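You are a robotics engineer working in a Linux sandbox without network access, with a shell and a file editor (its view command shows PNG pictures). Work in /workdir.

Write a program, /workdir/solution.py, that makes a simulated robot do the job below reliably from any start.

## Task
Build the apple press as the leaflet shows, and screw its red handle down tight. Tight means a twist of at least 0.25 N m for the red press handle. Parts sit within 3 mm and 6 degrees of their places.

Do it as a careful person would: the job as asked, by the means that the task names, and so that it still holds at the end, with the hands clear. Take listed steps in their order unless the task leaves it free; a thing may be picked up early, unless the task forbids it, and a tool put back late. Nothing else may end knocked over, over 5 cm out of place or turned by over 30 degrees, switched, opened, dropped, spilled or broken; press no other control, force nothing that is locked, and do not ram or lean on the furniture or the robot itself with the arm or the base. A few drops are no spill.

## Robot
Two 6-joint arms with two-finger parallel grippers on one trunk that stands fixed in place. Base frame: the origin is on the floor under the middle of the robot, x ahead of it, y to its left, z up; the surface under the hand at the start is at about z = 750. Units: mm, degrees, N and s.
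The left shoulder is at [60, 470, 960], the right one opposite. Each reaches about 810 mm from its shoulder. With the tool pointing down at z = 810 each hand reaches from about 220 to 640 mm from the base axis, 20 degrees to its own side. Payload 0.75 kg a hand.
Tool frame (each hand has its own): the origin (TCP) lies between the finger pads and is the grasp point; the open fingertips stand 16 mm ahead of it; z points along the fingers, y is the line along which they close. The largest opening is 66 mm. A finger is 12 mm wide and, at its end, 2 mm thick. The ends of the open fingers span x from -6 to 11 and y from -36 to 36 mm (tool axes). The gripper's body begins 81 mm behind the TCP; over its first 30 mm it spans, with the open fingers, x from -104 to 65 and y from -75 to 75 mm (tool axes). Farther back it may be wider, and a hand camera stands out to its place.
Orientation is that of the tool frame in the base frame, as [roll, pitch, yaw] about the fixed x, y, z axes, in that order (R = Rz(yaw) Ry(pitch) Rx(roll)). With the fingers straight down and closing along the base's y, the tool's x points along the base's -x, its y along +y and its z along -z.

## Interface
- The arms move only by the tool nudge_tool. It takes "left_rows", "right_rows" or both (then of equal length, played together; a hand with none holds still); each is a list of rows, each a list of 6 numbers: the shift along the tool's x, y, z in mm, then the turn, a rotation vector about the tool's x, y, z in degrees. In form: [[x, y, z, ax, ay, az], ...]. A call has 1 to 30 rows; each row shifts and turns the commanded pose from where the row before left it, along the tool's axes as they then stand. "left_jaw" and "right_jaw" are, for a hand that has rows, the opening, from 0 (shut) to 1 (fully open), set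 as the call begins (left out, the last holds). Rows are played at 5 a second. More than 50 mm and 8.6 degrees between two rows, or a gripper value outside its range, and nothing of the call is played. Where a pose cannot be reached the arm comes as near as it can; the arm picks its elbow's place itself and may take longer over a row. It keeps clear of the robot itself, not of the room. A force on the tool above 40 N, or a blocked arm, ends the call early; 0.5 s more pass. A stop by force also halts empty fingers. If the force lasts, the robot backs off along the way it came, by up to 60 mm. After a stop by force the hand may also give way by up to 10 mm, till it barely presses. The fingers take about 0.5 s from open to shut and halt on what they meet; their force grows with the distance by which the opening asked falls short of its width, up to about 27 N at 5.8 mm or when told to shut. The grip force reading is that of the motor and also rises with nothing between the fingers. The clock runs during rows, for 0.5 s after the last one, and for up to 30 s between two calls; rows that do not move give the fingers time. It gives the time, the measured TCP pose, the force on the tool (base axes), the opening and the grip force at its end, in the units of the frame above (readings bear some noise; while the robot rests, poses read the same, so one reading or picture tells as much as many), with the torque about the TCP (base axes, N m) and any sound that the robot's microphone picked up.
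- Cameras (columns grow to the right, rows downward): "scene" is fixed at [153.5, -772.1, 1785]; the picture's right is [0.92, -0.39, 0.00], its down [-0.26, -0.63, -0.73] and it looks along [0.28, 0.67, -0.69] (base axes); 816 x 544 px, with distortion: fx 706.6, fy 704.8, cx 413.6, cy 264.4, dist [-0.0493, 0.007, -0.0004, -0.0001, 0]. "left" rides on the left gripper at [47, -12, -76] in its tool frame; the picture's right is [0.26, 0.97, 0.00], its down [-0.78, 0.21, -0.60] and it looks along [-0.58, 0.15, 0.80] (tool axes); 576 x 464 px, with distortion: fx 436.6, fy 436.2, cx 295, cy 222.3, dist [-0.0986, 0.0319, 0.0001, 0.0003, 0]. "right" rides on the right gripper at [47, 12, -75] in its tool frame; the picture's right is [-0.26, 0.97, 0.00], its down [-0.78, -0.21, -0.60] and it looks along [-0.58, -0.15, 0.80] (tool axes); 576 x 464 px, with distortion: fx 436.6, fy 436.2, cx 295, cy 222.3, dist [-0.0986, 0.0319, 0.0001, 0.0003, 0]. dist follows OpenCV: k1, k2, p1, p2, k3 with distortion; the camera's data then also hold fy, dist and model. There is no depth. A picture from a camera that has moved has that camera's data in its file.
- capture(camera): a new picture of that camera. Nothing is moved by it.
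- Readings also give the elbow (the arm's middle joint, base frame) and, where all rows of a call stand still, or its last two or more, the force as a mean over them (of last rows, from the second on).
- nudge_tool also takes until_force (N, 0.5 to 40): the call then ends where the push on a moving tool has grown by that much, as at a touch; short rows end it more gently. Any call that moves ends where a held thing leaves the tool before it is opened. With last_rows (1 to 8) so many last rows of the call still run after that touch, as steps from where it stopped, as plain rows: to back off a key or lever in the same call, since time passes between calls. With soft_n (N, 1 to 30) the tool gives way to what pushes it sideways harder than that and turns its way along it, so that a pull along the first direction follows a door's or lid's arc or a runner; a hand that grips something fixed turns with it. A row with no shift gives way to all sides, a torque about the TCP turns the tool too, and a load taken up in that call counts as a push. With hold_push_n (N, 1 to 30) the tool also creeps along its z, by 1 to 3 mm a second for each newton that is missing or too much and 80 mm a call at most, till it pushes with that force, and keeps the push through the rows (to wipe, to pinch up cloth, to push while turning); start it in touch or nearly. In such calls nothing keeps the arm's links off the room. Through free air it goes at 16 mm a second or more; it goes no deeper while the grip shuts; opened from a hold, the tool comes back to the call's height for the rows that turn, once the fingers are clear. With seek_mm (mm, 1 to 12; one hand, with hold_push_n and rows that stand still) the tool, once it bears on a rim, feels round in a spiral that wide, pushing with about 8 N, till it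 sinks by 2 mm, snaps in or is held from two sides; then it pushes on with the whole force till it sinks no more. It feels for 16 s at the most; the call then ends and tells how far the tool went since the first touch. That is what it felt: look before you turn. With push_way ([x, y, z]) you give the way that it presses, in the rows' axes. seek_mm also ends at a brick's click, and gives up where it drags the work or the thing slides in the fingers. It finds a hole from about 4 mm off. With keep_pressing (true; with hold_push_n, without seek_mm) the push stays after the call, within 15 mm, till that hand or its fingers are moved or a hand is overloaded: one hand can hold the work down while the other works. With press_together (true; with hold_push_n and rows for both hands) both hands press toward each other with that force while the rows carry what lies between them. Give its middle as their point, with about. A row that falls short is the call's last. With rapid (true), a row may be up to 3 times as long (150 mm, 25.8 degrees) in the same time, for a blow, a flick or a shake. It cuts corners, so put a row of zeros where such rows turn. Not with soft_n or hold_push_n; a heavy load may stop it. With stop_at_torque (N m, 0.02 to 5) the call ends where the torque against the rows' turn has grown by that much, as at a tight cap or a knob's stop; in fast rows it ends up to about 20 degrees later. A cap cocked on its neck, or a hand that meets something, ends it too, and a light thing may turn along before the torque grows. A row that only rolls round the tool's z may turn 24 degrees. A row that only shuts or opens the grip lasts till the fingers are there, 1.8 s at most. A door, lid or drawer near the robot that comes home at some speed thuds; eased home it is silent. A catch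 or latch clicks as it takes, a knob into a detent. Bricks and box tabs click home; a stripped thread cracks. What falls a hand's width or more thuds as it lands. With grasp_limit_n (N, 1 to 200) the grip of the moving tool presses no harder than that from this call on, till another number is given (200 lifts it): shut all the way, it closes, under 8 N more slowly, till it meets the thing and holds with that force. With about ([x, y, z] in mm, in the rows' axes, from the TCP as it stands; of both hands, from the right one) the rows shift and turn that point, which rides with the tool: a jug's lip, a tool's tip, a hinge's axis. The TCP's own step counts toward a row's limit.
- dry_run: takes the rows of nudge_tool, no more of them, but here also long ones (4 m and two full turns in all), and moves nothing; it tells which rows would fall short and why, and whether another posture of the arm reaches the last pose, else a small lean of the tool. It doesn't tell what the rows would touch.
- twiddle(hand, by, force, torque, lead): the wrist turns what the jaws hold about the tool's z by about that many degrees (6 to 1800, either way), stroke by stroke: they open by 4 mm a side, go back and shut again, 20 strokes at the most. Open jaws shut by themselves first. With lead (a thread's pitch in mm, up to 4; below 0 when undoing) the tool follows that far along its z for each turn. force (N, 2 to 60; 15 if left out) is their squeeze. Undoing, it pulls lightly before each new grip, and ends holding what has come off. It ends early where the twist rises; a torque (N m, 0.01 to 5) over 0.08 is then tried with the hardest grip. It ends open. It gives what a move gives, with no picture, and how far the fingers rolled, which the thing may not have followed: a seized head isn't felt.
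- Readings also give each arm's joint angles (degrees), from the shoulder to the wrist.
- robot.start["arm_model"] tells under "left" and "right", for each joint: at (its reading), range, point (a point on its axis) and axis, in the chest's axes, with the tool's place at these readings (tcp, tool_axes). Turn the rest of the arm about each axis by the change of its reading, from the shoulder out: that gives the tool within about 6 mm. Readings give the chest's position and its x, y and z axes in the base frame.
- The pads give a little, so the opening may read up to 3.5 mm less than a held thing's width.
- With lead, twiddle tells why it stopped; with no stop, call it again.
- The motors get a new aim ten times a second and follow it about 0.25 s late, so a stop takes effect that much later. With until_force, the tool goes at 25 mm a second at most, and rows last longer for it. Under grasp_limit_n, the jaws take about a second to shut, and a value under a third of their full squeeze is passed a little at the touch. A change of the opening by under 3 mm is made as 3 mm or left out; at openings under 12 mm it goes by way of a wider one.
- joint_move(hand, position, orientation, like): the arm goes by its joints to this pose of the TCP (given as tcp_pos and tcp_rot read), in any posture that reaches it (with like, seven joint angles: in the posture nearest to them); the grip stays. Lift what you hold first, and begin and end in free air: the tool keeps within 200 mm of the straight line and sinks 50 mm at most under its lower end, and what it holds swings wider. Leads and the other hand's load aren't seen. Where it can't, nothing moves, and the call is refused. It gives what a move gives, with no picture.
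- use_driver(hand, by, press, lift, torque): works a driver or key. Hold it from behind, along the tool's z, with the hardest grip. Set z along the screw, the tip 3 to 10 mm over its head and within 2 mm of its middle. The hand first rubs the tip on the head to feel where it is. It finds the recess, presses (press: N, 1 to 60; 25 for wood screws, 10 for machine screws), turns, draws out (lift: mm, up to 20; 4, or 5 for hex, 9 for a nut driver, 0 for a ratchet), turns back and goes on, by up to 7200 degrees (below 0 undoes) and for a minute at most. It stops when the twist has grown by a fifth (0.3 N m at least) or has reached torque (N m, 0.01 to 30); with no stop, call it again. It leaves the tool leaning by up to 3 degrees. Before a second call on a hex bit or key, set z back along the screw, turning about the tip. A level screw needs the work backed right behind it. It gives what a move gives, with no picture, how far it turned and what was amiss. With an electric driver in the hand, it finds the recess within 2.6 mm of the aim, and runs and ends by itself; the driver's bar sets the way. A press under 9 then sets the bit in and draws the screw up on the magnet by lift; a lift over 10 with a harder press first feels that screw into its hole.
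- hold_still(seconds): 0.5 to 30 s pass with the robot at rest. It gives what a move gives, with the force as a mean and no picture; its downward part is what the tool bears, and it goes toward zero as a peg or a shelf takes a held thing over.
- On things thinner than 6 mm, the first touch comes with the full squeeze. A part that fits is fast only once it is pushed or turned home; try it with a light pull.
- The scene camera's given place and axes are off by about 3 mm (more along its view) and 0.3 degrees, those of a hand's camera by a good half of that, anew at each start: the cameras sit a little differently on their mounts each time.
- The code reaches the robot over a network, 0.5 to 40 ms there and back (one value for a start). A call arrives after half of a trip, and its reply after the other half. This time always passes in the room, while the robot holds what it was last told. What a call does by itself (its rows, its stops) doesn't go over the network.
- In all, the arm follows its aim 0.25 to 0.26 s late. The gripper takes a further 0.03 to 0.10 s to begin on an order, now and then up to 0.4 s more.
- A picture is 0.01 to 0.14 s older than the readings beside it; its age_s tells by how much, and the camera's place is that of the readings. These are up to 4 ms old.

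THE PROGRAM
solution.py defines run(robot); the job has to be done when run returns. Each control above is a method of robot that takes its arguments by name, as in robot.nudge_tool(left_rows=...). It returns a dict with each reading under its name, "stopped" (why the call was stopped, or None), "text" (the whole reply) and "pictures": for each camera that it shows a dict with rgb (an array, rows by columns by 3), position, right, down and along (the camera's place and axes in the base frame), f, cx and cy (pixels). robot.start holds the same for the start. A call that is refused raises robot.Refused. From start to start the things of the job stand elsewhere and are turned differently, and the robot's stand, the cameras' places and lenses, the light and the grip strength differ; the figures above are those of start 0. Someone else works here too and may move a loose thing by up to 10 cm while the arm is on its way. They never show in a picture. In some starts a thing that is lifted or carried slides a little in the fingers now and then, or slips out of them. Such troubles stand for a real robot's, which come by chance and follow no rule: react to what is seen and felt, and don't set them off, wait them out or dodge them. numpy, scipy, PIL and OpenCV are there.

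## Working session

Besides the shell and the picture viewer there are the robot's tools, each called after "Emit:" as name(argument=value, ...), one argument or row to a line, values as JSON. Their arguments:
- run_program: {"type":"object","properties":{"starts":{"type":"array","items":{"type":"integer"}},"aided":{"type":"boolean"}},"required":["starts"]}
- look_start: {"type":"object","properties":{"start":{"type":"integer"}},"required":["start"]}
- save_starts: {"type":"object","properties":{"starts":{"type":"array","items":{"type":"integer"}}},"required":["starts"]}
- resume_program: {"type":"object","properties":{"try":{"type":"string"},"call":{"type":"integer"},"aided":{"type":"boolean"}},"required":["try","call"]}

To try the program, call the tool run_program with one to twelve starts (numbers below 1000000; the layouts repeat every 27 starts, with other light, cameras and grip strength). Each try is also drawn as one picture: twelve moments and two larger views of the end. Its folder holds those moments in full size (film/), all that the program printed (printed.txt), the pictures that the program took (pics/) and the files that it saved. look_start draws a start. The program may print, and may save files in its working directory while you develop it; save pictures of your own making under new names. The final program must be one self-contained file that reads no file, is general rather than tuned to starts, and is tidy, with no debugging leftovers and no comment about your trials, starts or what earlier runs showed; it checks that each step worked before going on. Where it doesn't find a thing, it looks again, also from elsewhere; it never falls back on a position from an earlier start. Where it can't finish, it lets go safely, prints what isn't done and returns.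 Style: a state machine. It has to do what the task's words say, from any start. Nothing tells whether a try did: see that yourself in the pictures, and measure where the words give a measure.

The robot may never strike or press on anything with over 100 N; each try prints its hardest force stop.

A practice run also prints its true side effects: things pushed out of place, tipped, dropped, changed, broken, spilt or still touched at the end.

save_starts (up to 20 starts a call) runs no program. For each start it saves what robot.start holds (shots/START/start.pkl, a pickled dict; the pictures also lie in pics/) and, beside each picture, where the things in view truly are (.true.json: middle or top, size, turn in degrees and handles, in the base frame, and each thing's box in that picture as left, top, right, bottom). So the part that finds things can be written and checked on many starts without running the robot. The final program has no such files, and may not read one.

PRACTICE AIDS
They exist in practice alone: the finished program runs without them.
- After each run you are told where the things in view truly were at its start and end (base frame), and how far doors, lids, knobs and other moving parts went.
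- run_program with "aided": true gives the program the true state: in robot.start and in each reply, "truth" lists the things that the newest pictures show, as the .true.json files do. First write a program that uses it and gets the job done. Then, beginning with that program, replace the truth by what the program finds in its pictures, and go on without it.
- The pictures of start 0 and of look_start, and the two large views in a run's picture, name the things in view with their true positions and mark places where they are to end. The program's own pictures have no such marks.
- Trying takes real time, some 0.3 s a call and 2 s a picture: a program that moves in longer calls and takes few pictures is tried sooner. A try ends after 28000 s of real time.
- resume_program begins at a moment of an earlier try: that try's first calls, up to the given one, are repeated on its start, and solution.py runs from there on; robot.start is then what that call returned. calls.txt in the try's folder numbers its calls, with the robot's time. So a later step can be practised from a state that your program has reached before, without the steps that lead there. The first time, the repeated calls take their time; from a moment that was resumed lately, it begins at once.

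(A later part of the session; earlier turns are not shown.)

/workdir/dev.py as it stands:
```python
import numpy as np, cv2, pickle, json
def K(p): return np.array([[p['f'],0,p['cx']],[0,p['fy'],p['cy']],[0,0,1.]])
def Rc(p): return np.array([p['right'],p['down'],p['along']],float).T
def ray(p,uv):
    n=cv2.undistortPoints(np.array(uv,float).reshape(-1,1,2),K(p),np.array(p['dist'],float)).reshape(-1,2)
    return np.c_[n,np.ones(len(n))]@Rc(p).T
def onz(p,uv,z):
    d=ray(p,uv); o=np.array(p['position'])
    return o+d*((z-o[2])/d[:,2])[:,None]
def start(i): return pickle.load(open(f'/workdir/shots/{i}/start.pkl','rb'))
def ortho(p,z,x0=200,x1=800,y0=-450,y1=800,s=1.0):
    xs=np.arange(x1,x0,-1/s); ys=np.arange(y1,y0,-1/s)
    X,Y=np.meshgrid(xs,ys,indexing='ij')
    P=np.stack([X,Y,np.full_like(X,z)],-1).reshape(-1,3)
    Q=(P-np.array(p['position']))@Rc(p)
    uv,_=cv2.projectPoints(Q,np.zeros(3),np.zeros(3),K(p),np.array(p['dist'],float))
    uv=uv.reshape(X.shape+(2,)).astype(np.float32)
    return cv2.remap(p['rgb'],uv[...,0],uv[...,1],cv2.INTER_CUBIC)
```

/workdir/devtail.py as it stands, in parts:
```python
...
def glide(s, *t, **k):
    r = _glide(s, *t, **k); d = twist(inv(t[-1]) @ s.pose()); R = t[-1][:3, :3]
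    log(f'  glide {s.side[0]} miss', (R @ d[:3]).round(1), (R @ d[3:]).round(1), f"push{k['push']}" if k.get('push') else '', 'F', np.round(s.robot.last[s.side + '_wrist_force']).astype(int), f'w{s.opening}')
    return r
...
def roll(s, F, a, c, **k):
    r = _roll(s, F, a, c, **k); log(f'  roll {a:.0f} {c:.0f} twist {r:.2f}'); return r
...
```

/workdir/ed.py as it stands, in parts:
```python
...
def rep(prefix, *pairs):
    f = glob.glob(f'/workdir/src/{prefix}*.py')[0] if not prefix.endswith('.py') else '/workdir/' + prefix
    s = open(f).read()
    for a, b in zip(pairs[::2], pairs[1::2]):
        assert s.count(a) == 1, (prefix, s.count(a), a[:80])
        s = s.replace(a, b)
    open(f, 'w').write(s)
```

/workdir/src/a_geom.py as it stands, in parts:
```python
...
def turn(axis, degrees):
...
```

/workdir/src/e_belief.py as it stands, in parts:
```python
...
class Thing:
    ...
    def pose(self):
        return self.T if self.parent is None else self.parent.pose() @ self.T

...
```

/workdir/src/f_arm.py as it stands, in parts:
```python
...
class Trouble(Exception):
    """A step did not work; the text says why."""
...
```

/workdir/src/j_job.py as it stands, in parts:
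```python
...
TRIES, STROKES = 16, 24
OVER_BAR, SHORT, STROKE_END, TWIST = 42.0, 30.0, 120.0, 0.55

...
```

```bash
cd /workdir && cat src/i_plan.py src/z_run.py devtail.py build.py
```

```text
# ---------------------------------------------------------------- choosing grasps

BACK_OFF, LIFT, HOVER = 45.0, 36.0, 18.0
ANGLES = np.arange(0, 360, 15.0)


class Place:
    """Where a part is to go: a pose in a parent, the turns about its axis that do as well,
    and the heights above it at which the part must be in line."""

    def __init__(self, parent, T, spins, gates, rise=None, final=False):
        self.parent, self.T, self.spins, self.gates, self.final = parent, T, np.array(spins), gates, final
        self.rise = gates[0] + HOVER if rise is None else rise

    def pose(self):
        return self.parent.pose() @ self.T

    def spun(self, degrees):
        return Place(self.parent, self.T @ turn('z', degrees), [0], self.gates, self.rise, self.final)


class Move:
    """One part taken by one arm to one place."""

    def __init__(self, arm, part, hold, opening, postures, place, merit):
        self.arm, self.part, self.opening = arm, part, opening
        self.grasp, self.width, self.drop = hold.T, hold.width, hold.drop
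        self.pick_posture, self.place_posture = postures
        self.place, self.merit = place, merit


def approach_opening(width, tight):
    return width + 9 if tight else min(WIDEST, max(width + 20, 40))


def release_opening(width):
    return max(width + 4.5, 13.0)


class Planner:
    """Rates each way to hold a part, where it lies and where it goes, by reach and clearance."""

    def __init__(self, bench):
        self.bench = bench

    def rate(self, arm, part, holds, W, rise, angles, opening, dropping=False):
        """Merits [angle, hold] of holding the part at the pose W, and the postures to do so."""
        obstacles = self.bench.obstacles([part])
        grasps = np.array([shift(z=hold.drop * dropping) @ hold.T for hold in holds])
        tools = (W @ turn('z', ANGLES)[:, None] @ grasps)[:, :, None]
        q = joints_for(arm.side, np.broadcast_to(tools, tools.shape[:2] + (2, 4, 4)), np.array([False, True]))
        ways = [tools @ shift(z=-s * BACK_OFF) for s in (0.2, 0.55, 1)] + [shift(z=s * rise) @ tools for s in (0.3, 0.65, 1)]
        path = np.stack([q] + [joints_like(arm.side, way, q) for way in ways], axis=3)
        room = arm.slack(path).min(axis=3)
        steady = np.abs(np.nan_to_num(path - q[..., None, :])).max(axis=(3, 4)) < 50
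        merits = np.where((room > 2) & steady & angles[:, None, None], np.minimum(room, 16) / 4, -np.inf)
        merits -= np.nan_to_num(np.abs(q[..., 3])) / 90
        best = merits.argmax(axis=2)[..., None]
        merits = np.take_along_axis(merits, best, 2)[..., 0]
        path = np.take_along_axis(path, best[..., None, None], 2)[:, :, 0]
        widths = np.array([hold.width for hold in holds])
        for width in set(widths):
            able = np.isfinite(merits) & (widths == width)
            if able.any():
                itself = self.bench.clearance(arm, path[able][:, :4].reshape(-1, 6), [(part.kind.shape, W)], opening(width), most=4)
                gaps = self.bench.clearance(arm, path[able].reshape(-1, 6), obstacles, opening(width), most=6)
                gaps = gaps.reshape(-1, 7).min(axis=1)
                fits = (gaps > 0.8) & (itself.reshape(-1, 4).min(axis=1) > 0.8)
                merits[able] += np.where(fits, 4 * np.log(np.maximum(gaps, 0.1) / 6) / 2, -np.inf)
        return merits, path[:, :, 0]

    def picks(self, arm, part, W, tight=False):
        return self.rate(arm, part, part.kind.holds, W, LIFT, ANGLES % part.kind.sides == 0,
                         lambda width: approach_opening(width, tight)) + (tight,)

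    def drops(self, arm, part, place):
        angles = np.isin(ANGLES, (place.spins[:, None] + ANGLES[ANGLES % part.kind.sides == 0]) % 360)
        return self.rate(arm, part, part.kind.holds, place.pose(), place.rise, angles, release_opening, True)

    def pair(self, arm, part, place, picks, drops):
        """The best move from ratings at both ends; None if no hold does for both."""
        spins = place.spins
        merits = np.array([picks[0] + np.roll(drops[0], -round(spin / 15), axis=0) for spin in spins])
        merits += [hold.merit for hold in part.kind.holds] + 0.3 * self.bench.rng.random(merits.shape)
        s, a, k = np.nonzero(np.isfinite(merits))
        if not len(s):
            return None
        grasps = turn('z', ANGLES[a]) @ np.array([hold.T for hold in part.kind.holds])[k]
        first, last = picks[1][a, k], drops[1][(a + np.round(spins[s] / 15).astype(int)) % len(ANGLES), k]
        halfway = tool_at(arm.side, (first + last) / 2) @ inv(grasps)
        tumble = np.arccos(np.clip(halfway[:, 2, 2], -1, 1)) / RAD
        merits = merits[s, a, k] - tumble * (0.015 + part.kind.kg / 3) - np.abs(first - last).max(axis=1) / 150
        n = merits.argmax()
        hold = part.kind.holds[k[n]]._replace(T=grasps[n])
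        return Move(arm, part, hold, approach_opening(hold.width, picks[2]), (first[n], last[n]),
                    place.spun(spins[s[n]]), merits[n] + 0.8)

    def onward(self, move, places):
        """How a move can go on to the first of these places that the part, as it now sits in the fingers, can reach."""
        arm, part = move.arm, move.part
        hold = Hold(inv(part.T), move.width + 1.5, 0.0, move.drop)
        for place in places:
            merits, postures = self.rate(arm, part, [hold], place.pose(), place.rise, np.isin(ANGLES, place.spins),
                                         release_opening, True)
            merits = merits[:, 0] - np.nan_to_num(np.abs(postures[:, 0] - arm.q).max(axis=1)) / 40
            a = merits.argmax()
            if np.isfinite(merits[a]):
                return Move(arm, part, hold._replace(width=move.width), move.opening, (None, postures[a, 0]),
                            place.spun(ANGLES[a]), merits[a])
        return None

    def stages(self, part):
        """Places where a part can be put down for the other hand, the handiest first."""
        bench = self.bench
        if part.name == 'stave':
            staves = [stave.pose()[:3, 3] for stave in bench.staves if stave.T is not None]
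            places = [Place(bench.rack, T, (0, 180), [RACK + 4]) for T in HOLES]
            places = [place for place in places if norm(staves - place.pose()[:3, 3], axis=1).min() > 20]
        else:
            corners = part.kind.shape.corners
            corners = corners[ConvexHull(corners[:, :2]).vertices] * [1, 1, 0] + 6 * UP
            edge = bench.mat.kind.shape.corners.max(axis=0) - 0.6 * corners[:, 1].max() - 15
            spots = np.array([shift(x, y) for x in np.arange(-edge[0], edge[0], 15) for y in np.arange(-edge[1], edge[1], 15)])
            others = [(thing.kind.shape, thing.pose()) for thing in bench.things([part, bench.mat])] + [(PLATFORM, np.eye(4))]
            points = np.vstack([corners, corners * [0.5, 0.5, 1]])
            free = np.array([bench.gaps(apply(bench.mat.pose() @ spots @ turn('z', spin), points), np.zeros(len(points)), others, 13) > 12
                             for spin in (ANGLES if part.kind.period != ROUND else [0])])
            free = np.broadcast_to(free, (len(ANGLES), len(spots))).T
            places = [Place(bench.mat, T, ANGLES[spins], [5.0]) for T, spins in zip(spots, free) if spins.mean() > 0.45]
            if part in (bench.hoop, bench.piston):
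                places += [Place(bench.rack, shift(0, y, RACK), ANGLES, [5.0]) for y in (67.5, 22.5, -22.5)]
        places.sort(key=lambda place: max(norm(place.pose()[:3, 3] - at) for at in SHOULDERS.values()))
        apart = []
        for place in places:
            if all(norm(place.T[:3, 3] - kept.T[:3, 3]) > 40 for kept in apart):
                apart.append(place)
        return apart[:6]

    def plan(self, parts, seat):
        """The next move towards getting one of these like parts to its seat."""
        bench, fitter = self.bench, self.bench.left
        parts = sorted(parts, key=lambda part: norm(part.pose()[:3, 3] - SHOULDERS['left']))
        drops = self.drops(fitter, parts[0], seat)
        moves = []
        for tight in (False, True):
            moves += [self.pair(fitter, part, seat, self.picks(fitter, part, part.pose(), tight), drops) for part in parts[:3]]
            moves = [move for move in moves if move]
            if any(move.merit > 2.5 for move in moves):
                return max(moves, key=lambda move: move.merit)
        for move in self.relays(parts[-1], seat, drops):
            moves.append(move)
            if max(move.merit for move in moves) > 3 - len(moves) / 2:
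                break
        if not moves:
            raise Trouble(f'no way to take the {parts[0].name} to its place')
        return max(moves, key=lambda move: move.merit)

    def relays(self, part, seat, drops):
        """Moves that put a part down where the left hand can take it to its seat."""
        fitter = self.bench.left
        for tight, arm in itertools.product((False, True), self.bench.arms[::-1]):
            picks = self.picks(arm, part, part.pose(), tight)
            for stage in self.stages(part) if np.isfinite(picks[0]).any() else ():
                there = self.drops(arm, part, stage)
                for spins in stage.spins[::3, None] if part is self.bench.pan else [stage.spins]:
                    stage.spins = spins
                    first = self.pair(arm, part, stage, picks, there)
                    then = first and self.pair(fitter, part, seat, self.picks(fitter, part, first.place.pose()), drops)
                    if then:
                        first.merit = min(first.merit, then.merit) - 2.5
                        yield first


def run(robot):
    job = Job(robot)
    job.run(job.survey)
# ======== development tail: logging, overlays, checkpoints
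import pickle, os, time, traceback
np.set_printoptions(suppress=True, precision=2, linewidth=170)
LOGF = None
N = [0]
OVER = {}
def log(*a):
    LOGF.write(f'[{N[0]}] ' + ' '.join(str(x) for x in a) + '\n'); LOGF.flush()
_print = print
def print(*a):
    log('PRINT', *a)
    if not OPTS.get('quiet'): _print(f'[{N[0]}]', *a)
class Proxy:
    def __init__(s, r, start): s.r = r; s.start = start; s.Refused = r.Refused; s.last = start; s.truth = None
    def __getattr__(s, k):
        def f(**a):
            N[0] += 1
            try: rep = getattr(s.r, k)(**a)
            except s.Refused as e:
                N[0] -= 1; log('REFUSED', k, e); raise
            if k == 'capture':
                rep['pictures'][a['camera']]['n'] = N[0]
                if rep.get('truth'): s.truth = rep['truth']
            else:
                s.last = rep
                extra = {x: v for x, v in rep.items() if not x.startswith(('left_', 'right_', 'chest')) and x not in ('t', 'text', 'stopped', 'pictures', 'truth') and 'joints allow' not in x and 'stop' not in x}
                if rep['stopped'] or extra: log('REPLY', k, rep['stopped'], extra)
            return rep
        return f
_pinit = Picture.__init__
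def pinit(s, data):
    _pinit(s, data); s.n = data.get('n', 0)
Picture.__init__ = pinit
def overlay(picture, camera, fit):
    key = f'{picture.n:04d}_{camera.name}'
    if key not in OVER:
        OVER.clear(); OVER[key] = []
    c = fit.contour
    if len(c) and fit.count:
        OVER[key].append(np.c_[c.pixels, fit.weight].astype(np.float32))
        pickle.dump(OVER[key], open(f'ov_{key}.pkl', 'wb'))
_measure = Bench.measure
def measure(s, picture, camera, thing, *a, **k):
    sd = np.sqrt(np.diag(s.prior(camera, thing)[2]))
    fit = _measure(s, picture, camera, thing, *a, **k)
    overlay(picture, camera, fit)
    if fit.count: log(f'  see {camera.name[0]} {thing.name} n{fit.count} s{fit.score:.2f} u{fit.surprise:.0f} d{norm(fit.T[:3,3]):.0f}', 'OK' if fit.good else 'BAD', 'off', fit.off.round(1), 'sd', sd.round(1))
    else: log(f'  see {camera.name[0]} {thing.name} nothing')
    return fit
Bench.measure = measure
_adopt = Bench.adopt
def adopt(s, picture, camera, thing, fit):
    _adopt(s, picture, camera, thing, fit); overlay(picture, camera, fit); W = thing.pose()
    log(f'  found {camera.name[0]} {thing.name} n{fit.count} s{fit.score:.2f}', W[:3, 3].round(1), f'yaw {yaw_of(W):.1f} tilt {tilt_of(W):.1f}')
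Bench.adopt = adopt
_glide = Arm.glide
def glide(s, *t, **k):
    r = _glide(s, *t, **k); d = twist(inv(t[-1]) @ s.pose()); R = t[-1][:3, :3]
    log(f'  glide {s.side[0]} miss', (R @ d[:3]).round(1), (R @ d[3:]).round(1), f"push{k['push']}" if k.get('push') else '', 'F', np.round(s.robot.last[s.side + '_wrist_force']).astype(int), f'w{s.opening}')
    return r
Arm.glide = glide
_swing = Arm.leg
def swing(s, q, *a):
    r = _swing(s, q, *a); log(f'  swing {s.side[0]}', q.round(0), 'miss', (s.q - q).round(1), f'w{s.opening}'); return r
Arm.leg = swing
_roll = Arm.roll
def roll(s, F, a, c, **k):
    r = _roll(s, F, a, c, **k); log(f'  roll {a:.0f} {c:.0f} twist {r:.2f}'); return r
Arm.roll = roll
_jaws = Arm.jaws
def jaws(s, o):
    _jaws(s, o); log(f'  jaws {s.side[0]} {o:.1f} -> {s.opening}')
Arm.jaws = jaws
def nodes(b): return b.belief.nodes
def save(job, state):
    b = job.bench; ns = nodes(b)
    ref = lambda x: None if x is None else ns.index(x)
    d = dict(P=b.belief.P, state=state.__name__, n=N[0], casts=b.casts, last={k: v for k, v in b.robot.last.items() if k != 'pictures'},
             job={k: v for k, v in vars(job).items() if isinstance(v, (int, float, str, dict)) or k in ('slots', 'views', 'near')}, nodes=[], part=ref(job.part), seat=job.seat and dict(vars(job.seat), parent=ref(job.seat.parent)))
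    for x in ns:
        if isinstance(x, Arm): d['nodes'].append(dict(errors=x.errors, read=x.read, order=x.order, lagv=vars(x.lag), strained=x.strained))
        else: d['nodes'].append(dict(parent=ref(x.parent), T=x.T, seated=x.seated))
    pickle.dump(d, open(f'cp_{N[0]:04d}.pkl', 'wb'))
def load(job, d):
    b = job.bench; ns = nodes(b); b.belief.P = d['P']; b.casts = d['casts']; vars(job).update(d['job'])
    for x, v in zip(ns, d['nodes']):
        vars(x).update(v)
        if 'lagv' in v: vars(x.lag).update(v['lagv'])
        if not isinstance(x, Arm): x.parent = None if v['parent'] is None else ns[v['parent']]
    if d.get('seat'):
        job.part = ns[d['part']]; job.seat = Place(None, None, [0], [0]); vars(job.seat).update(d['seat'], parent=ns[d['seat']['parent']])
    b.take(d['last']); b.robot.last = d['last']
class Done(BaseException): pass
def step(s, state):
    b = s.bench; name = state.__name__
    if name in ('choose', 'search', 'inspect') and (name == 'choose' or s.tries) and not any(a.held for a in b.arms): save(s, state)
    seated = sum(p.seated for p in b.parts)
    if name == 'choose' and seated >= int(OPTS.get('stop', 99)) or name == OPTS.get('until') or s.troubles > int(OPTS.get('troubles', 999)): raise Done
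    t = time.process_time(); log(f'== {name} seated {seated} t {b.robot.last["t"]}')
    try: nxt = state()
    except (Trouble, b.robot.Refused): raise
    except Exception: log('BUG', traceback.format_exc()); _print('BUG', traceback.format_exc()[-500:]); raise
    if name == 'plan' and s.move:
        m = s.move; log(f'  move {m.arm.side} {m.part.name} at {m.part.pose()[:3,3].round(0)} w{m.width} lean {180-tilt_of(m.grasp):.0f} merit {m.merit:.1f} final {m.place.final} to {m.place.pose()[:3,3].round(0)}', m.pick_posture.round(0), m.place_posture.round(0))
    if name == 'stroke': T = inv(b.stand.pose()) @ b.handle.pose(); log(f'  handle z {T[2,3]:.1f} yaw {yaw_of(T):.0f}')
    if name in ('lower',): log(f'  height {s.height():.1f}')
    if name == 'check': log('  placed', twist(inv(s.move.place.T) @ s.move.part.T).round(1))
    if name == 'calibrate':
        for a in b.arms: log(a.side, a.errors[0], np.sqrt(np.diag(b.belief.P)[a.rows[:6]]), twist(inv(MOUNTS[a.side]) @ a.camera.T))
    if time.process_time() - t > 5: log(f'  cpu {time.process_time() - t:.0f}')
    return nxt
Job.step = step
def run(robot):
    global LOGF
    LOGF = open('log.txt', 'w'); t0 = time.time()
    if 'resume' in OPTS:
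        folder, n = OPTS['resume'].split(':'); N[0] = int(n)
        start = pickle.load(open(f'/workdir/runs/{folder}/start.pkl', 'rb'))
    else: start = robot.start
    pickle.dump(start, open('start.pkl', 'wb'))
    job = Job(Proxy(robot, start)); state = job.survey
    if 'resume' in OPTS:
        d = pickle.load(open(f'/workdir/runs/{folder}/cp_{int(n):04d}.pkl', 'rb')); load(job, d); state = getattr(job, d['state'])
    try:
        if 'hook' in OPTS:
            g = dict(globals(), job=job, b=job.bench, robot=job.bench.robot); exec(open('/workdir/' + OPTS['hook']).read(), g)
        else: job.run(state)
    except Done: pass
    except Exception: _print(traceback.format_exc()[-1500:])
    _print('seated', sum(p.seated for p in job.bench.parts), 'troubles', job.troubles, 'real', round(time.time() - t0), 'cpu', round(time.process_time()))
    LOGF.close()
"""python3 build.py [dev [KEY=VALUE ...]]: joins src/*.py into solution.py"""
import glob,sys
s=''.join(open(f).read() for f in sorted(glob.glob('/workdir/src/*.py')))
if len(sys.argv)>1:
    opts=dict(a.split('=',1) for a in sys.argv[2:])
    s+=f'\n\nOPTS = {opts!r}\n'+open('/workdir/devtail.py').read()
open('/workdir/solution.py','w').write(s)
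compile(s,'solution.py','exec'); print(len(s.splitlines()),'lines')
```

```bash
cd /workdir && grep -h REPLY runs/0{18,19,20,21}*/log.txt | cut -c1-220 | sort | uniq -c | sort -rn | head -20; cat hk3.py; cat mock.py
```

```text
      1 [989] REPLY nudge_tool stopped in row 4 (left hand): the arm was blocked (hand on something outside); the commanded pose is now the measured one {}
b=job.bench; arm=b.left; h=b.handle
def H(): return inv(b.stand.pose())@h.pose()
def base(lean,z):
    at=apply(b.stand.pose(),(0,0,z+BAR)); d=at-SHOULDERS['left']
    return pose(at)@turn('z',np.arctan2(d[1],d[0])/RAD)@turn('y',180-lean)@shift(z=-2+35*np.sin(lean*RAD))
def see():
    for cam in (b.right.camera,arm.camera):
        b.measure(b.look(cam),cam,h)
        log('handle',cam.name,H()[:3,3].round(1),round(tilt_of(H()),1),round(yaw_of(H()),1))
lean=12
h.put(b.stand,H(),(0.3,0.3,1,1,1,3))
def beta(F):
    v=F[:3,:3].T@h.pose()[:3,0]; return np.arctan2(v[1],v[0])/RAD
def turned(deg):
    h.put(b.stand,shift(z=H()[2,3]-3*deg/360)@turn('z',yaw_of(H())-deg),(0.3,0.3,1,1,1,8))
def report(tag):
    r=robot.last; t=np.array(r['left_wrist_torque'])@arm.pose()[:3,2]
    log(tag,'q6',arm.read[5].round(1),'lag',None if arm.order is None else (arm.order[5]-arm.read[5]).round(2),'tq',t.round(2),'F',r['left_wrist_force'])
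LIFTF=42
first=True; over=False
for k in range(14):
    F=base(lean,H()[2,3]); r0=wrap(beta(F)+25+60,180)-60
    up=F@turn('z',r0)@shift(z=-LIFTF)
    if first:
        arm.glide(shift(z=15)@arm.pose()); b.visit(arm,joints_for('left',up,False)); first=False
    else: arm.glide(*[F@turn('z',x)@shift(z=-LIFTF) for x in np.linspace(r-25,r0,4)[1:]])
    see()
    F=base(lean,H()[2,3]); r0+=wrap(beta(F)+25-r0,180)
    arm.settle(F@turn('z',r0)@shift(z=-LIFTF),F@turn('z',r0),within=2)
    if H()[2,3]>158.3:
        arm.glide(*[F@turn('z',r) for r in np.linspace(r0,120,4)[1:]],free=False); report('stroke'); r=120
    else:
        for r in np.arange(r0+25,121,4):
            st=arm.glide(F@turn('z',r),free=False); report('step')
            if st or arm.order[5]-arm.read[5]>float(OPTS.get('most',12)): over=True; break
    turned(arm.q[5]-r0-35)
    arm.glide(F@turn('z',r-25),F@turn('z',r-25)@shift(z=-LIFTF))
    if over: break
see()
"""mock.py LAYOUT [skip=N] [slip=NAME:K] [move=NAME] : kinematic stand-in for the simulator, to shake out logic errors. Logs to /tmp/mock_LAYOUT/"""
import sys,os,json,pickle,glob,cv2,numpy as np
from dev import start as load_start
I=int(sys.argv[1]); O=dict(a.split('=',1) for a in sys.argv[2:])
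S0=load_start(I); TR=json.load(open(f'/workdir/shots/{I}/pics/000_scene.true.json'))['things']
for f in sorted(glob.glob('/workdir/src/*.py')): exec(compile(open(f).read(),f,'exec'))
OPTS=O; exec(compile(open('/workdir/devtail.py').read(),'devtail','exec'))
D=f'/tmp/mock_{I}{O.get("tag","")}'; os.system(f'rm -rf {D}; mkdir -p {D}'); os.chdir(D)
COL=dict(mat=(135,159,181),rack=(118,142,165),stand=(45,75,50),pan=(170,170,170),floor=(45,45,45),stave=(190,145,90),hoop=(215,215,215),piston=(50,90,55),washer=(210,160,30),handle=(200,45,45),arm=(35,35,35),table=(205,205,205))
class Mock:
    class Refused(Exception): pass
    def __init__(s):
        s.rng=np.random.default_rng(int(O.get('seed',I))); st=np.array([t['centre'] for t in TR if t['name']=='beech stave']); x,y=st[:,0].min()+170,st[:,1].max()+153
        s.stand=shift(x,y,762); s.rack=shift(x-142.5,y-265.5,762)
        s.W=[['mat',shift(x-48,y-5,762)],['stand',s.stand],['rack',s.rack]]+[['stave',s.rack@T] for T in HOLES]
        dflt=dict(washer=shift(x-170,y+10,762),handle=shift(x-170,y+120,762)@turn('z',I*40),pan=shift(x+40,y+260,762),floor=shift(x-130,y+330,762),hoop=shift(x+30,y-200,762),piston=shift(x,y-350,762))
        for n in dflt:
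            t=[t for t in TR if n in t['name'] and n not in('washer','handle')]
            s.W.append([n,shift(*t[0]['centre'][:2],762)@turn('z',t[0]['yaw']-90*(n=='pan'))@shift(-14*(n=='pan')) if t else dflt[n]])
        s.order={a:np.delete(S0[a+'_joint angles'],2)*SIGNS[a] for a in SHOULDERS}; s.q=dict(s.order); s.w={a:66. for a in SHOULDERS}; s.held={}; s.t=0; s.tq=0; s.count={}
        s.err={a:s.rng.normal(0,1,6)*[.4,.4,.5,1,.8,3] for a in SHOULDERS}; s.ways={a:np.zeros(6) for a in SHOULDERS}; s.lag=Lag(); s.slip=None; s.n=0
        s.rays={c:Picture(d).rays(np.stack(np.meshgrid(np.arange(d['rgb'].shape[1]),np.arange(d['rgb'].shape[0])),-1).reshape(-1,2)).reshape(d['rgb'].shape[:2]+(3,)).astype(np.float32) for c,d in S0['pictures'].items()}
        s.lens={c:Picture(d) for c,d in S0['pictures'].items()}; s.start=dict(s.reply(),pictures=S0['pictures'])
    def tool(s,a): return tool_at(a,s.q[a]+s.err[a])
    def reply(s,stopped=None):
        r=dict(t=round(s.t,1),stopped=stopped,text='')
        for a in SHOULDERS:
            T=tool_at(a,s.q[a]); r.update({a+'_joint angles':np.insert(s.q[a]*SIGNS[a],2,0),a+'_tcp_pos':T[:3,3],a+'_tcp_rot':Rotation.from_matrix(T[:3,:3]).as_euler('xyz',degrees=True),a+'_gripper_width':round(s.w[a],1),a+'_wrist_torque':-s.tq*T[:3,2],a+'_wrist_force':np.zeros(3)})
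        return r
    def go(s,a,q):
        d=q-s.order[a]; s.ways[a]=np.where(np.abs(d)>.05,np.sign(d),s.ways[a]); s.order[a]=q; L=frames(a,q)
        ld=[(5,s.held[a][1][:3,3],KINDS[s.held[a][0][0]].kg)] if a in s.held else []
        s.q[a]=q+s.lag.at(gravity_torques(L,MASSES),gravity_torques(L,ld),s.ways[a])
        if a in s.held: s.held[a][0][1]=s.tool(a)@s.held[a][1]
        s.tq=0; h=[w for w in s.W if w[0]=='handle'][0]; T=inv(h[1])@s.tool(a)
        if a=='left' and s.w[a]>60 and norm(T[:2,3])<9 and T[2,3]<BAR+12 and norm((inv(s.stand)@h[1])[:2,3])<1:
            r=wrap(np.degrees(np.arctan2(T[1,0],T[0,0])),180)
            if r<-60:
                h[1]=h[1]@shift(z=PITCH*(r+60)/360)@turn('z',r+60); s.tq=max(0,(762+156-h[1][2,3])/PITCH*360*.035)
    def hold_still(s,seconds): s.t+=seconds; return s.reply()
    def joint_move(s,hand,position,orientation,like):
        s.go(hand,np.delete(like,2)*SIGNS[hand]); s.t+=2
        if s.slip is not None and hand in s.held:
            s.slip-=1
            if s.slip<0: s.slip=None; s.drop(hand,True); s.w[hand]=0.
        return s.reply()
    def drop(s,a,wild=False):
        w,_=s.held.pop(a); n,W=w; T=inv(s.stand)@W; seats=[]
        if n=='stave': seats=[s.rack@H for H in HOLES]+[s.stand@shift(z=34)@H for H in SLOTS]
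        else: seats=[s.stand@shift(z=SEATS[n])]
        seat=min(seats,key=lambda Z:norm((Z-W)[:2,3])); miss=norm((seat-W)[:2,3])
        if miss<5 and not wild:
            per=KINDS[n].period if n in('stave',) else 90 if n in('pan','floor') else 0; y=yaw_of(inv(seat)@W)
            w[1]=seat@turn('z',y-wrap(y,per) if per else y); log(f'  MOCK seated {n} miss {miss:.1f} z {W[2,3]-seat[2,3]:.1f}')
        else:
            R=turn('z',yaw_of(W)); p=W[:3,3].copy()
            if wild and(n=='stave' or 'topple' in O): R=turn('z',s.rng.uniform(0,360))@TOPPLED[n][int(O.get('topple',0))]
            while wild:
                c=apply(shift(p[0],p[1],763-apply(R,KINDS[n].shape.corners)[:,2].min())@R,KINDS[n].shape.outline(np.array([900.,0,0]))[0])
                if min(KINDS[m].shape.distance(apply(inv(V),c)).min() for m,V in s.W[1:] if V is not W)>3 and norm(p[:2]-s.stand[:2,3])>110 and abs(p[0]-s.W[0][1][0,3])<130: break
                p[:2]=W[:2,3]+s.rng.normal(0,70,2)
            base=762+18*(not wild and KINDS['rack'].shape.distance(apply(inv(s.rack),[[p[0],p[1],770]]))[0]<0)
            w[1]=shift(p[0],p[1],base-apply(R,KINDS[n].shape.corners)[:,2].min())@R; log(f'  MOCK dropped {n} from {W[2,3]-base:.0f} at',w[1][:3,3].round())
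    def nudge_tool(s,**k):
        a='left' if 'left_rows' in k else 'right'; T=tool_at(a,s.order[a])
        if a+'_jaw' in k:
            want=k[a+'_jaw']*66
            if a in s.held and want>s.w[a]+1: s.drop(a)
            if a not in s.held and want<s.w[a]:
                P=np.array([(x,y,z) for y in np.arange(-s.w[a]/2,s.w[a]/2,.25) for x in(-4,3,9) for z in(-4,4,10,14)])
                for w in s.W[3:]:
                    ins=KINDS[w[0]].shape.distance(apply(inv(w[1])@s.tool(a),P))<0
                    if ins.any() and np.ptp(P[ins,1])>want:
                        lo,hi=P[ins,1].min(),P[ins,1].max(); want=hi-lo-.7; s.held[a]=(w,shift(y=-(lo+hi)/2)@inv(s.tool(a))@w[1]); c=s.count[w[0]]=s.count.get(w[0],0)+1
                        if f'{w[0]}:{c}' in O.get('slip','').split(','): s.slip=int(O.get('after',0))
                        if f'{w[0]}:{c}' in O.get('slide','').split(','): s.held[a]=(w,small([3,0,4,0,12,0])@s.held[a][1])
                        break
            if a not in s.held or want>0: s.w[a]=want
        for row in k[a+'_rows']:
            assert norm(row[:3])<=50 and norm(row[3:])<=8.6,row
            T=T@small(row); q=joints_like(a,T,s.order[a]); s.t+=.2
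            if np.isfinite(q).all(): s.go(a,q)
            if s.tq>k.get('stop_at_torque',9)+.1: return s.reply('torque')
        s.t+=.5; return s.reply()
    def capture(s,camera):
        if 'move' in O and s.count.get(O.get('when','pan')) and not s.count.get('moved'):
            s.count['moved']=1; w=[w for w in s.W if w[0]==O['move']][0]; w[1]=shift(*json.loads(O.get('by','[20,70]')))@w[1]@turn('z',30)
        C=s.lens['scene'].told if camera=='scene' else s.tool(camera)@MOUNTS[camera]; V=inv(C); rays=s.rays[camera]; H,Wd=rays.shape[:2]
        depth=np.full((H,Wd),1e9,np.float32); im=np.full((H,Wd,3),(120,105,85),np.float32)
        bodies=[(n,KINDS[n].shape,T) for n,T in s.W]+[('table',TABLE_TOP,shift(x=s.stand[0,3]-448,z=750)),('arm',PLATFORM,np.eye(4))]
        for a in SHOULDERS:
            L=frames(a,s.q[a]+s.err[a]); bodies+=[('arm',sh,L[5]@shift(y=g*s.w[a]/2)) for g,sh in FINGERS.items()]+[('arm',sh,L[k]) for k,sh in LINK_SHAPES.items() if a!=camera]
        for n,sh,T in bodies:
            B=inv(V@T); eye=B[:3,3]
            for j,cs in enumerate(sh.solids):
                c=apply(V@T,cs)
                if c[:,2].max()<5: continue
                px=s.lens[camera].project(c); (u0,v0),(u1,v1)=(np.maximum(px.min(0)-6,0).astype(int),np.maximum(px.max(0)+6,0).astype(int)) if c[:,2].min()>20 and n not in('mat','table') else((0,0),(Wd,H))
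                r=rays[v0:v1,u0:u1]@B[:3,:3].T.astype(np.float32)
                if not r.size: continue
                pl=sh.planes[sh.first[j]:(sh.first+[None])[j+1]].astype(np.float32); rate=r@pl[:,:3].T+1e-9; at=-(pl[:,:3]@eye+pl[:,3]).astype(np.float32)/rate
                en=np.where(rate<0,at,-1e9); k=en.argmax(-1); t=en.max(-1); hit=(t<np.where(rate>0,at,1e9).min(-1))&(t>5)&(t<depth[v0:v1,u0:u1])
                nrm=pl[k[hit],:3]; p=eye+r[hit]*t[hit][:,None]; shade=.68+.32*(nrm@T[:3,:3].T)@unit(np.array([.4,.3,.85])); rr=np.hypot(p[:,0],p[:,1]); top=nrm[:,2]>.99
                hole=lambda Ts,a,b:np.any([(np.abs(apply(inv(Z),p)[:,:2])<(a/2,b/2)).all(1) for Z in Ts],0)
                dark={'rack':lambda:hole(HOLES,11.5,23.6),'floor':lambda:hole(SLOTS,10.65,22.7)|hole([np.eye(4)],18.6,18.6),'pan':lambda:hole([np.eye(4)],18.6,18.6)|((p[:,0]>80)&(np.abs(p[:,1])<9.7)),'washer':lambda:rr<7.4,'piston':lambda:rr<6.35}.get(n,lambda:False)()
                depth[v0:v1,u0:u1][hit]=t[hit]; im[v0:v1,u0:u1][hit]=np.outer(shade*np.where(top&dark,.45,1),COL[n])
        im=np.clip(cv2.GaussianBlur(im,(0,0),.7)+s.rng.normal(0,1.5,im.shape),0,255).astype(np.uint8); cv2.imwrite(f'p{N[0]:04d}.png',im[...,::-1])
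        return dict(pictures={camera:dict(S0['pictures'][camera],rgb=im)})
M=Mock()
_g2=Arm.glide
Arm.glide=lambda s,*t,push=0,**k:_g2(s,*t,**k)
if 'skip' in O:
    _choose=Job.choose; _cal=Job.calibrate
    def calibrate(s):
        r=_cal(s); b=s.bench; used=[]
        for p in b.parts[:int(O['skip'])]:
            if p.name=='stave':
                s.slots.sort(key=lambda T:-norm((b.floor.pose()@T)[:2,3]-SHOULDERS['left'][:2])); Z=s.slots.pop(0); w=[w for w in M.W if w[0]=='stave' and norm((w[1]-p.pose())[:3,3])<25][0]
                w[1]=M.stand@shift(z=34)@turn('z',180)@Z; p.put(b.floor,Z,IN_SLOT)
            else:
                [w for w in M.W if w[0]==p.name][0][1]=M.stand@shift(z=SEATS[p.name])@turn('z',180); p.put(b.stand,shift(z=SEATS[p.name])@turn('z',180+wrap(yaw_of(b.stand.T),90)-yaw_of(b.stand.T)),np.full(6,.3))
            p.seated=True
        return r
    calibrate.__name__='calibrate'; Job.calibrate=calibrate
_print('mock',I,O); run(M)
```

```bash
cd /workdir && cat ed.py lg.sh && python3 - <<'E'
from ed import rep
rep('j_', """        while at < STROKE_END and borne < TWIST:
            step = 3 if borne > 0.2 else 12 if gap < 1.8 else 360
            at, before = min(at + step, STROKE_END), at
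            borne = arm.roll(F, before, at, stop_at_torque=TWIST)
""", """        while at < STROKE_END and borne < TWIST:
            step = 3 if borne > 0.2 else 12 if gap < 1.8 else 360
            at, before = min(at + step, STROKE_END), at
            borne = arm.roll(F, before, at, stop_at_torque=1.5 * TWIST)
""", "        if TWIST <= borne < np.inf:\n", "        if borne >= TWIST:\n")
rep('f_', """        stopped = self.glide(*[frame @ turn('z', a) for a in np.linspace(start, end, 5)[1:]], free=False, **options)
        return np.inf if stopped else -self.torque @ self.pose()[:3, 2]
""", """        stopped = self.glide(*[frame @ turn('z', a) for a in np.linspace(start, end, 5)[1:]], free=False, **options)
        borne = -self.torque @ self.pose()[:3, 2]
        if stopped and borne < options['stop_at_torque'] * 0.7:
            raise Trouble(f'the {self.side} hand was stopped as it turned: {stopped}')
        return borne
""")
E
(timeout 500 python3 mock.py 2 skip=16 troubles=3 > /tmp/m2.out 2>&1 &) ; timeout 500 python3 mock.py 15 skip=14 move=handle when=piston by=[10,60] troubles=3 2>&1 | tail -20; cat /tmp/m2.out | tail
```

```text
import glob
def rep(prefix, *pairs):
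    f = glob.glob(f'/workdir/src/{prefix}*.py')[0] if not prefix.endswith('.py') else '/workdir/' + prefix
    s = open(f).read()
    for a, b in zip(pairs[::2], pairs[1::2]):
        assert s.count(a) == 1, (prefix, s.count(a), a[:80])
        s = s.replace(a, b)
    open(f, 'w').write(s)
#!/bin/bash
# lg.sh RUN from to [width]
awk -v a=$2 -v b=$3 '{n=substr($1,2,length($1)-2)+0; if (n>=a && n<=b) print}' /workdir/runs/$1/log.txt | grep -v "None {.stops so" | sed -E 's/\[ +/[/g; s/  +/ /g; s/\. / /g; s/\.\]/]/g' | cut -c1-${4:-150}
mock 15 {'skip': '14', 'move': 'handle', 'when': 'piston', 'by': '[10,60]', 'troubles': '3'}
[365] The press is built and its handle is tight.
seated 18 troubles 0 real 157 cpu 168
mock 2 {'skip': '16', 'troubles': '3'}
[226] The press is built and its handle is tight.
seated 18 troubles 0 real 121 cpu 117
```

```bash
cd /workdir && tar czf bak/src_0330.tgz src devtail.py && python3 build.py dev resume=015_start2:682 troubles=4
```

```text
2195 lines
```

Emit:
resume_program(
  try="015_start2",
  call=678,
)

```text
start 2: the program ran to its end; ended at 1321 s after 187 calls; force stops 0; side effects: none; picture: runs/022_start2/film.png
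truly, at the start (base frame, mm): steel juice pan middle [612.0, 459.0, 772.0], turned -108.0 degrees; black slotted floor middle [386.0, 516.0, 777.0], turned 156.0 degrees; beech stave middle [363.0, 28.0, 807.0], turned 0.0 degrees; beech stave middle [363.0, -17.0, 807.0], turned 0.0 degrees; beech stave middle [363.0, -62.0, 807.0], turned 0.0 degrees; beech stave middle [363.0, -107.0, 807.0], turned 0.0 degrees; beech stave middle [363.0, -152.0, 807.0], turned 0.0 degrees; beech stave middle [363.0, -197.0, 807.0], turned 0.0 degrees; beech stave middle [418.0, 28.0, 807.0], turned 0.0 degrees; beech stave middle [418.0, -17.0, 807.0], turned 0.0 degrees; beech stave middle [418.0, -62.0, 807.0], turned 0.0 degrees; beech stave middle [418.0, -107.0, 807.0], turned 0.0 degrees; beech stave middle [418.0, -152.0, 807.0], turned 0.0 degrees; beech stave middle [418.0, -197.0, 807.0], turned 0.0 degrees; steel hoop middle [510.0, -40.0, 771.0], turned 83.0 degrees; green press piston middle [550.0, -190.0, 803.0], turned -153.0 degrees
truly, at the end (base frame, mm): steel juice pan middle [519.0, 181.0, 802.0], turned -92.0 degrees; black slotted floor middle [533.0, 180.0, 811.0], turned 177.0 degrees; beech stave middle [531.0, 128.0, 841.0], turned 88.0 degrees; beech stave middle [577.0, 152.0, 841.0], turned -32.0 degrees; beech stave middle [585.0, 178.0, 841.0], turned -2.0 degrees; beech stave middle [561.0, 224.0, 841.0], turned 57.0 degrees; beech stave middle [535.0, 232.0, 841.0], turned 87.0 degrees; beech stave middle [579.0, 204.0, 841.0], turned 27.0 degrees; beech stave middle [557.0, 134.0, 841.0], turned 118.0 degrees; beech stave middle [505.0, 136.0, 841.0], turned 58.0 degrees; beech stave middle [487.0, 156.0, 841.0], turned 28.0 degrees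; beech stave middle [481.0, 183.0, 841.0], turned -2.0 degrees; beech stave middle [509.0, 226.0, 841.0], turned -62.0 degrees; steel hoop middle [532.0, 181.0, 879.0], turned 108.0 degrees; green press piston middle [533.0, 180.0, 867.0], turned -123.0 degrees; brass thrust washer middle [533.0, 180.0, 912.0], turned 23.0 degrees
[869] The press is built and its handle is tight.
seated 18 troubles 2 real 813 cpu 15
```

View /workdir/runs/022_start2/film.png

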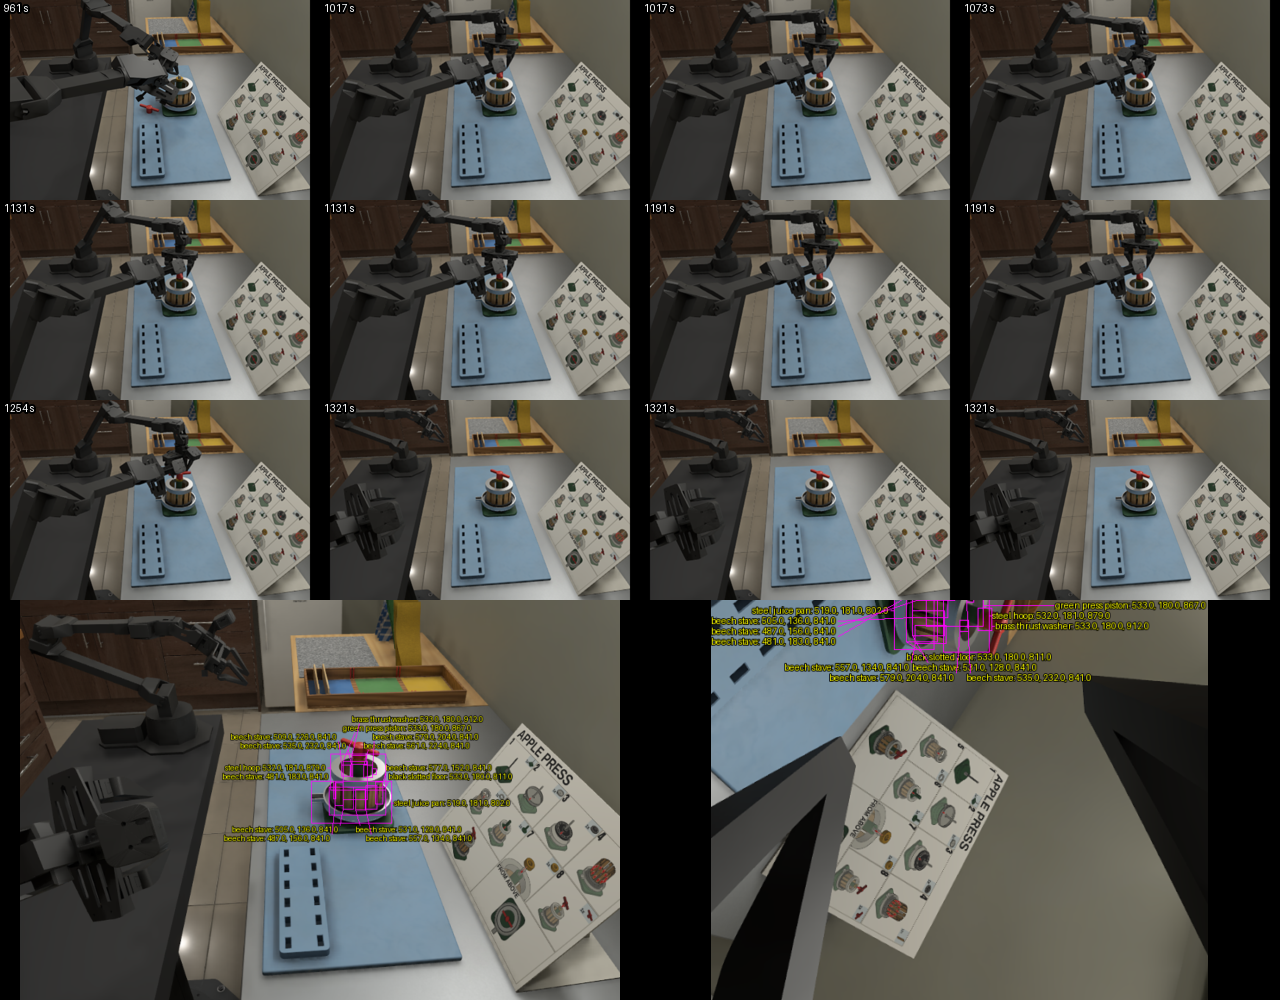

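```bash
cd /workdir && ./lg.sh 022_start2 680 900 130 | grep -v "glide\|swing" | cut -c1-120 | awk 'NR<60 || /PRINT|roll|handle z/' | head -130
```

```text
[682] == choose seated 17 t 960.5
[682] == inspect seated 17 t 960.5
[685] jaws l 66.0 -> 65.7
[687] found l handle n102 s0.91 [395.2 146.5 762 ] yaw 148.4 tilt 0.2
[687] == plan seated 17 t 967.8
[687] move left handle at [395 147 762] w28.8 lean 22 merit 7.6 final True to [535 180 928] [-46 28 111 16 21 -29] [-34 
[687] == approach seated 17 t 967.8
[690] see l pan n125 s0.81 u3 d239 OK off [-0.5 0.5 -0.3 0 0.2 0.1] sd [0.5 0.5 0.5 0.2 0.3 0.3]
[690] see l floor n76 s0.68 u9 d237 OK off [-0 -0.1 -0.5 -0.5 0.2 -0 ] sd [0.3 0.5 0.3 0.3 0.2 0.2]
[690] see l handle n87 s0.90 u1 d147 OK off [0.2 0 0.1 -0 0.3 0.1] sd [0.7 0.5 0.4 0.3 0.3 0.3]
[690] == grasp seated 17 t 972.2
[691] jaws l 48.8 -> 48.7
[694] jaws l 0.0 -> 28.5
[695] == carry seated 17 t 979.6
[699] == align seated 17 t 985.2
[701] see r pan n180 s0.82 u1 d326 OK off [-0 -0.2 -0 -0 0.1 -0.2] sd [0.8 0.6 0.7 0.2 0.2 0.3]
[701] see r floor n95 s0.67 u6 d323 OK off [-0 0 -0.1 -0.2 -0.1 -0.5] sd [0.5 0.5 0.4 0.2 0.2 0.2]
[701] see r handle n83 s0.89 u2 d243 OK off [1 -0.7 -0 -0.2 -0.3 0.5] sd [1.9 1 1.7 1.6 2.8 1.2]
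[703] == lower seated 17 t 988.4
[705] height 0.3
[705] == release seated 17 t 991.1
[707] jaws l 34.0 -> 34.4
[708] == check seated 17 t 995.5
[710] see r pan n179 s0.81 u1 d325 OK off [-0.1 -0.1 -0.2 0 0.1 -0.2] sd [0.5 0.5 0.4 0.2 0.2 0.2]
[710] see r floor n100 s0.63 u5 d322 OK off [-0.1 0.1 -0.1 -0.2 -0.1 -0.4] sd [0.5 0.5 0.4 0.2 0.2 0.2]
[710] see r handle n108 s0.91 u1 d249 OK off [-0.2 -0.9 0.1 -0.4 0.1 -0.1] sd [0.9 0.9 3 1.2 1.2 2 ]
[710] placed [-0.1 -0.7 0.2 -0.4 0.1 -0.1]
[710] == choose seated 18 t 996.5
[710] == screw seated 18 t 996.5
[712] jaws l 66.0 -> 66.0
[712] == stroke seated 18 t 999.4
[714] see l handle n104 s0.88 u5 d147 OK off [0.9 0.6 -0.2 0.7 -0.2 -0.4] sd [0.6 0.7 0.6 0.6 0.4 0.5]
[716] see r pan n179 s0.81 u1 d325 OK off [-0.2 -0.2 -0.2 -0 0.1 -0.1] sd [0.5 0.5 0.4 0.2 0.2 0.2]
[716] see r floor n97 s0.66 u6 d322 OK off [-0.1 -0.1 -0.1 -0.3 -0 -0.5] sd [0.5 0.5 0.4 0.2 0.2 0.2]
[716] see r handle n108 s0.91 u1 d248 OK off [-0.4 -0.4 -0.1 -0.2 0.1 0.1] sd [0.4 0.5 0.3 0.3 0.2 0.3]
[718] roll 14 120 twist 0.04
[720] roll 90 -90 twist 0.01
[720] handle z 165.9 yaw 88
[720] == stroke seated 18 t 1016.9
[722] see l handle n103 s0.84 u1 d143 OK off [0.2 0.1 0 -0.5 0.6 1.8] sd [0.6 0.5 0.8 1 1 8 ]
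[724] see r pan n179 s0.82 u3 d325 OK off [-0.3 -0.5 -0 -0 0.1 -0.1] sd [0.5 0.5 0.4 0.2 0.2 0.2]
[724] see r floor n95 s0.67 u3 d321 OK off [0.1 -0 -0 -0.1 -0 -0.4] sd [0.5 0.5 0.4 0.2 0.2 0.2]
[724] see r handle n107 s0.90 u3 d247 OK off [0.4 -0.1 0.3 0.1 -0.3 0.2] sd [0.4 0.4 0.5 0.4 0.4 0.3]
[727] roll -92 120 twist 0.05
[729] roll 90 -90 twist -0.03
[729] handle z 165.3 yaw -92
[729] == stroke seated 18 t 1038.3
[731] see l handle n102 s0.84 u1 d141 OK off [-0.1 0.1 -0.1 0.6 -0.7 2.6] sd [0.6 0.5 0.8 1 1 8 ]
[733] see r pan n179 s0.82 u1 d324 OK off [-0.3 -0.3 -0.1 -0 0.1 -0.1] sd [0.5 0.5 0.4 0.2 0.2 0.2]
[733] see r floor n99 s0.65 u3 d320 OK off [0 -0.1 -0 -0.2 -0.1 -0.4] sd [0.5 0.5 0.4 0.2 0.2 0.2]
[733] see r handle n107 s0.88 u1 d247 OK off [-0.3 0.1 -0.1 -0.1 0.3 0.1] sd [0.4 0.4 0.5 0.3 0.4 0.3]
[738] roll -92 120 twist 0.01
[740] roll 90 -90 twist -0.00
[740] handle z 164.4 yaw 88
[740] == stroke seated 18 t 1061.6
[742] see l handle n102 s0.84 u1 d139 OK off [-0.2 0.1 -0.1 -0.5 0.7 3 ] sd [0.6 0.5 0.8 1 1 8 ]
[744] see r pan n180 s0.82 u1 d323 OK off [-0.3 -0.3 -0 -0 0.1 -0.1] sd [0.5 0.5 0.4 0.2 0.2 0.2]
[744] see r floor n96 s0.69 u3 d320 OK off [0.1 -0.1 -0.1 -0.2 -0 -0.4] sd [0.4 0.5 0.4 0.2 0.2 0.2]
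[744] see r handle n105 s0.89 u2 d247 OK off [0.3 -0.2 0.2 0 -0.3 0.1] sd [0.4 0.4 0.5 0.3 0.4 0.3]
[747] roll -93 120 twist 0.04
[749] roll 90 -90 twist -0.00
[749] handle z 163.6 yaw -92
[756] roll -92 120 twist 0.04
[758] roll 90 -90 twist -0.02
[758] handle z 162.8 yaw 89
[766] roll -94 120 twist 0.04
[768] roll 90 -90 twist -0.02
[768] handle z 161.8 yaw -91
[775] roll -94 120 twist 0.07
[777] roll 90 -90 twist 0.03
[777] handle z 160.9 yaw 89
[784] roll -92 120 twist 0.04
[786] roll 90 -90 twist -0.01
[786] handle z 160.1 yaw -91
[793] roll -92 120 twist 0.07
[795] roll 90 -90 twist -0.02
[795] handle z 159.3 yaw 89
[802] roll -93 120 twist 0.10
[804] roll 90 -90 twist 0.01
[804] handle z 158.4 yaw -91
[811] roll -93 120 twist 0.05
[813] roll 90 -90 twist 0.05
[813] handle z 157.6 yaw 89
[819] roll -92 -80 twist -0.01
[820] roll -80 -68 twist -0.03
[821] roll -68 -56 twist 0.03
[822] roll -56 -44 twist 0.07
[823] roll -44 -32 twist 0.03
[824] roll -32 -20 twist 0.05
[825] roll -20 -8 twist 0.06
[826] roll -8 4 twist 0.04
[827] roll 4 16 twist 0.03
[828] roll 16 28 twist 0.05
[829] roll 28 40 twist 0.06
[830] roll 40 52 twist 0.04
[831] roll 52 64 twist -0.02
[832] roll 64 76 twist 0.02
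[833] roll 76 88 twist 0.03
[834] roll 88 100 twist 0.05
[835] roll 100 112 twist 0.07
[836] roll 112 120 twist 0.10
[838] roll 90 -90 twist -0.03
[838] handle z 156.8 yaw -91
[844] roll -93 -81 twist -0.01
[845] roll -81 -69 twist 0.00
[846] roll -69 -57 twist 0.04
[847] roll -57 -45 twist 0.02
[848] roll -45 -33 twist 0.03
[849] roll -33 -21 twist 0.05
[850] roll -21 -9 twist 0.04
[851] roll -9 3 twist 0.04
[852] roll 3 15 twist -0.01
[853] roll 15 27 twist 0.02
[854] roll 27 39 twist 0.06
[855] roll 39 51 twist 0.09
[856] roll 51 63 twist 0.24
[857] roll 63 66 twist 0.26
[858] roll 66 69 twist 0.28
[859] roll 69 72 twist 0.32
[860] roll 72 75 twist 0.43
[861] roll 75 78 twist 0.51
[862] roll 78 81 twist 0.58
[863] handle z 156.2 yaw 131
[869] PRINT The press is built and its handle is tight.
```

```bash
cd /workdir && sed -i 's/OVER_BAR, SHORT, STROKE_END, TWIST = 42.0, 30.0, 120.0, 0.55/OVER_BAR, SHORT, STROKE_END, TWIST = 42.0, 30.0, 120.0, 0.62/' src/j_job.py
python3 build.py dev troubles=7
```

```text
2195 lines
```

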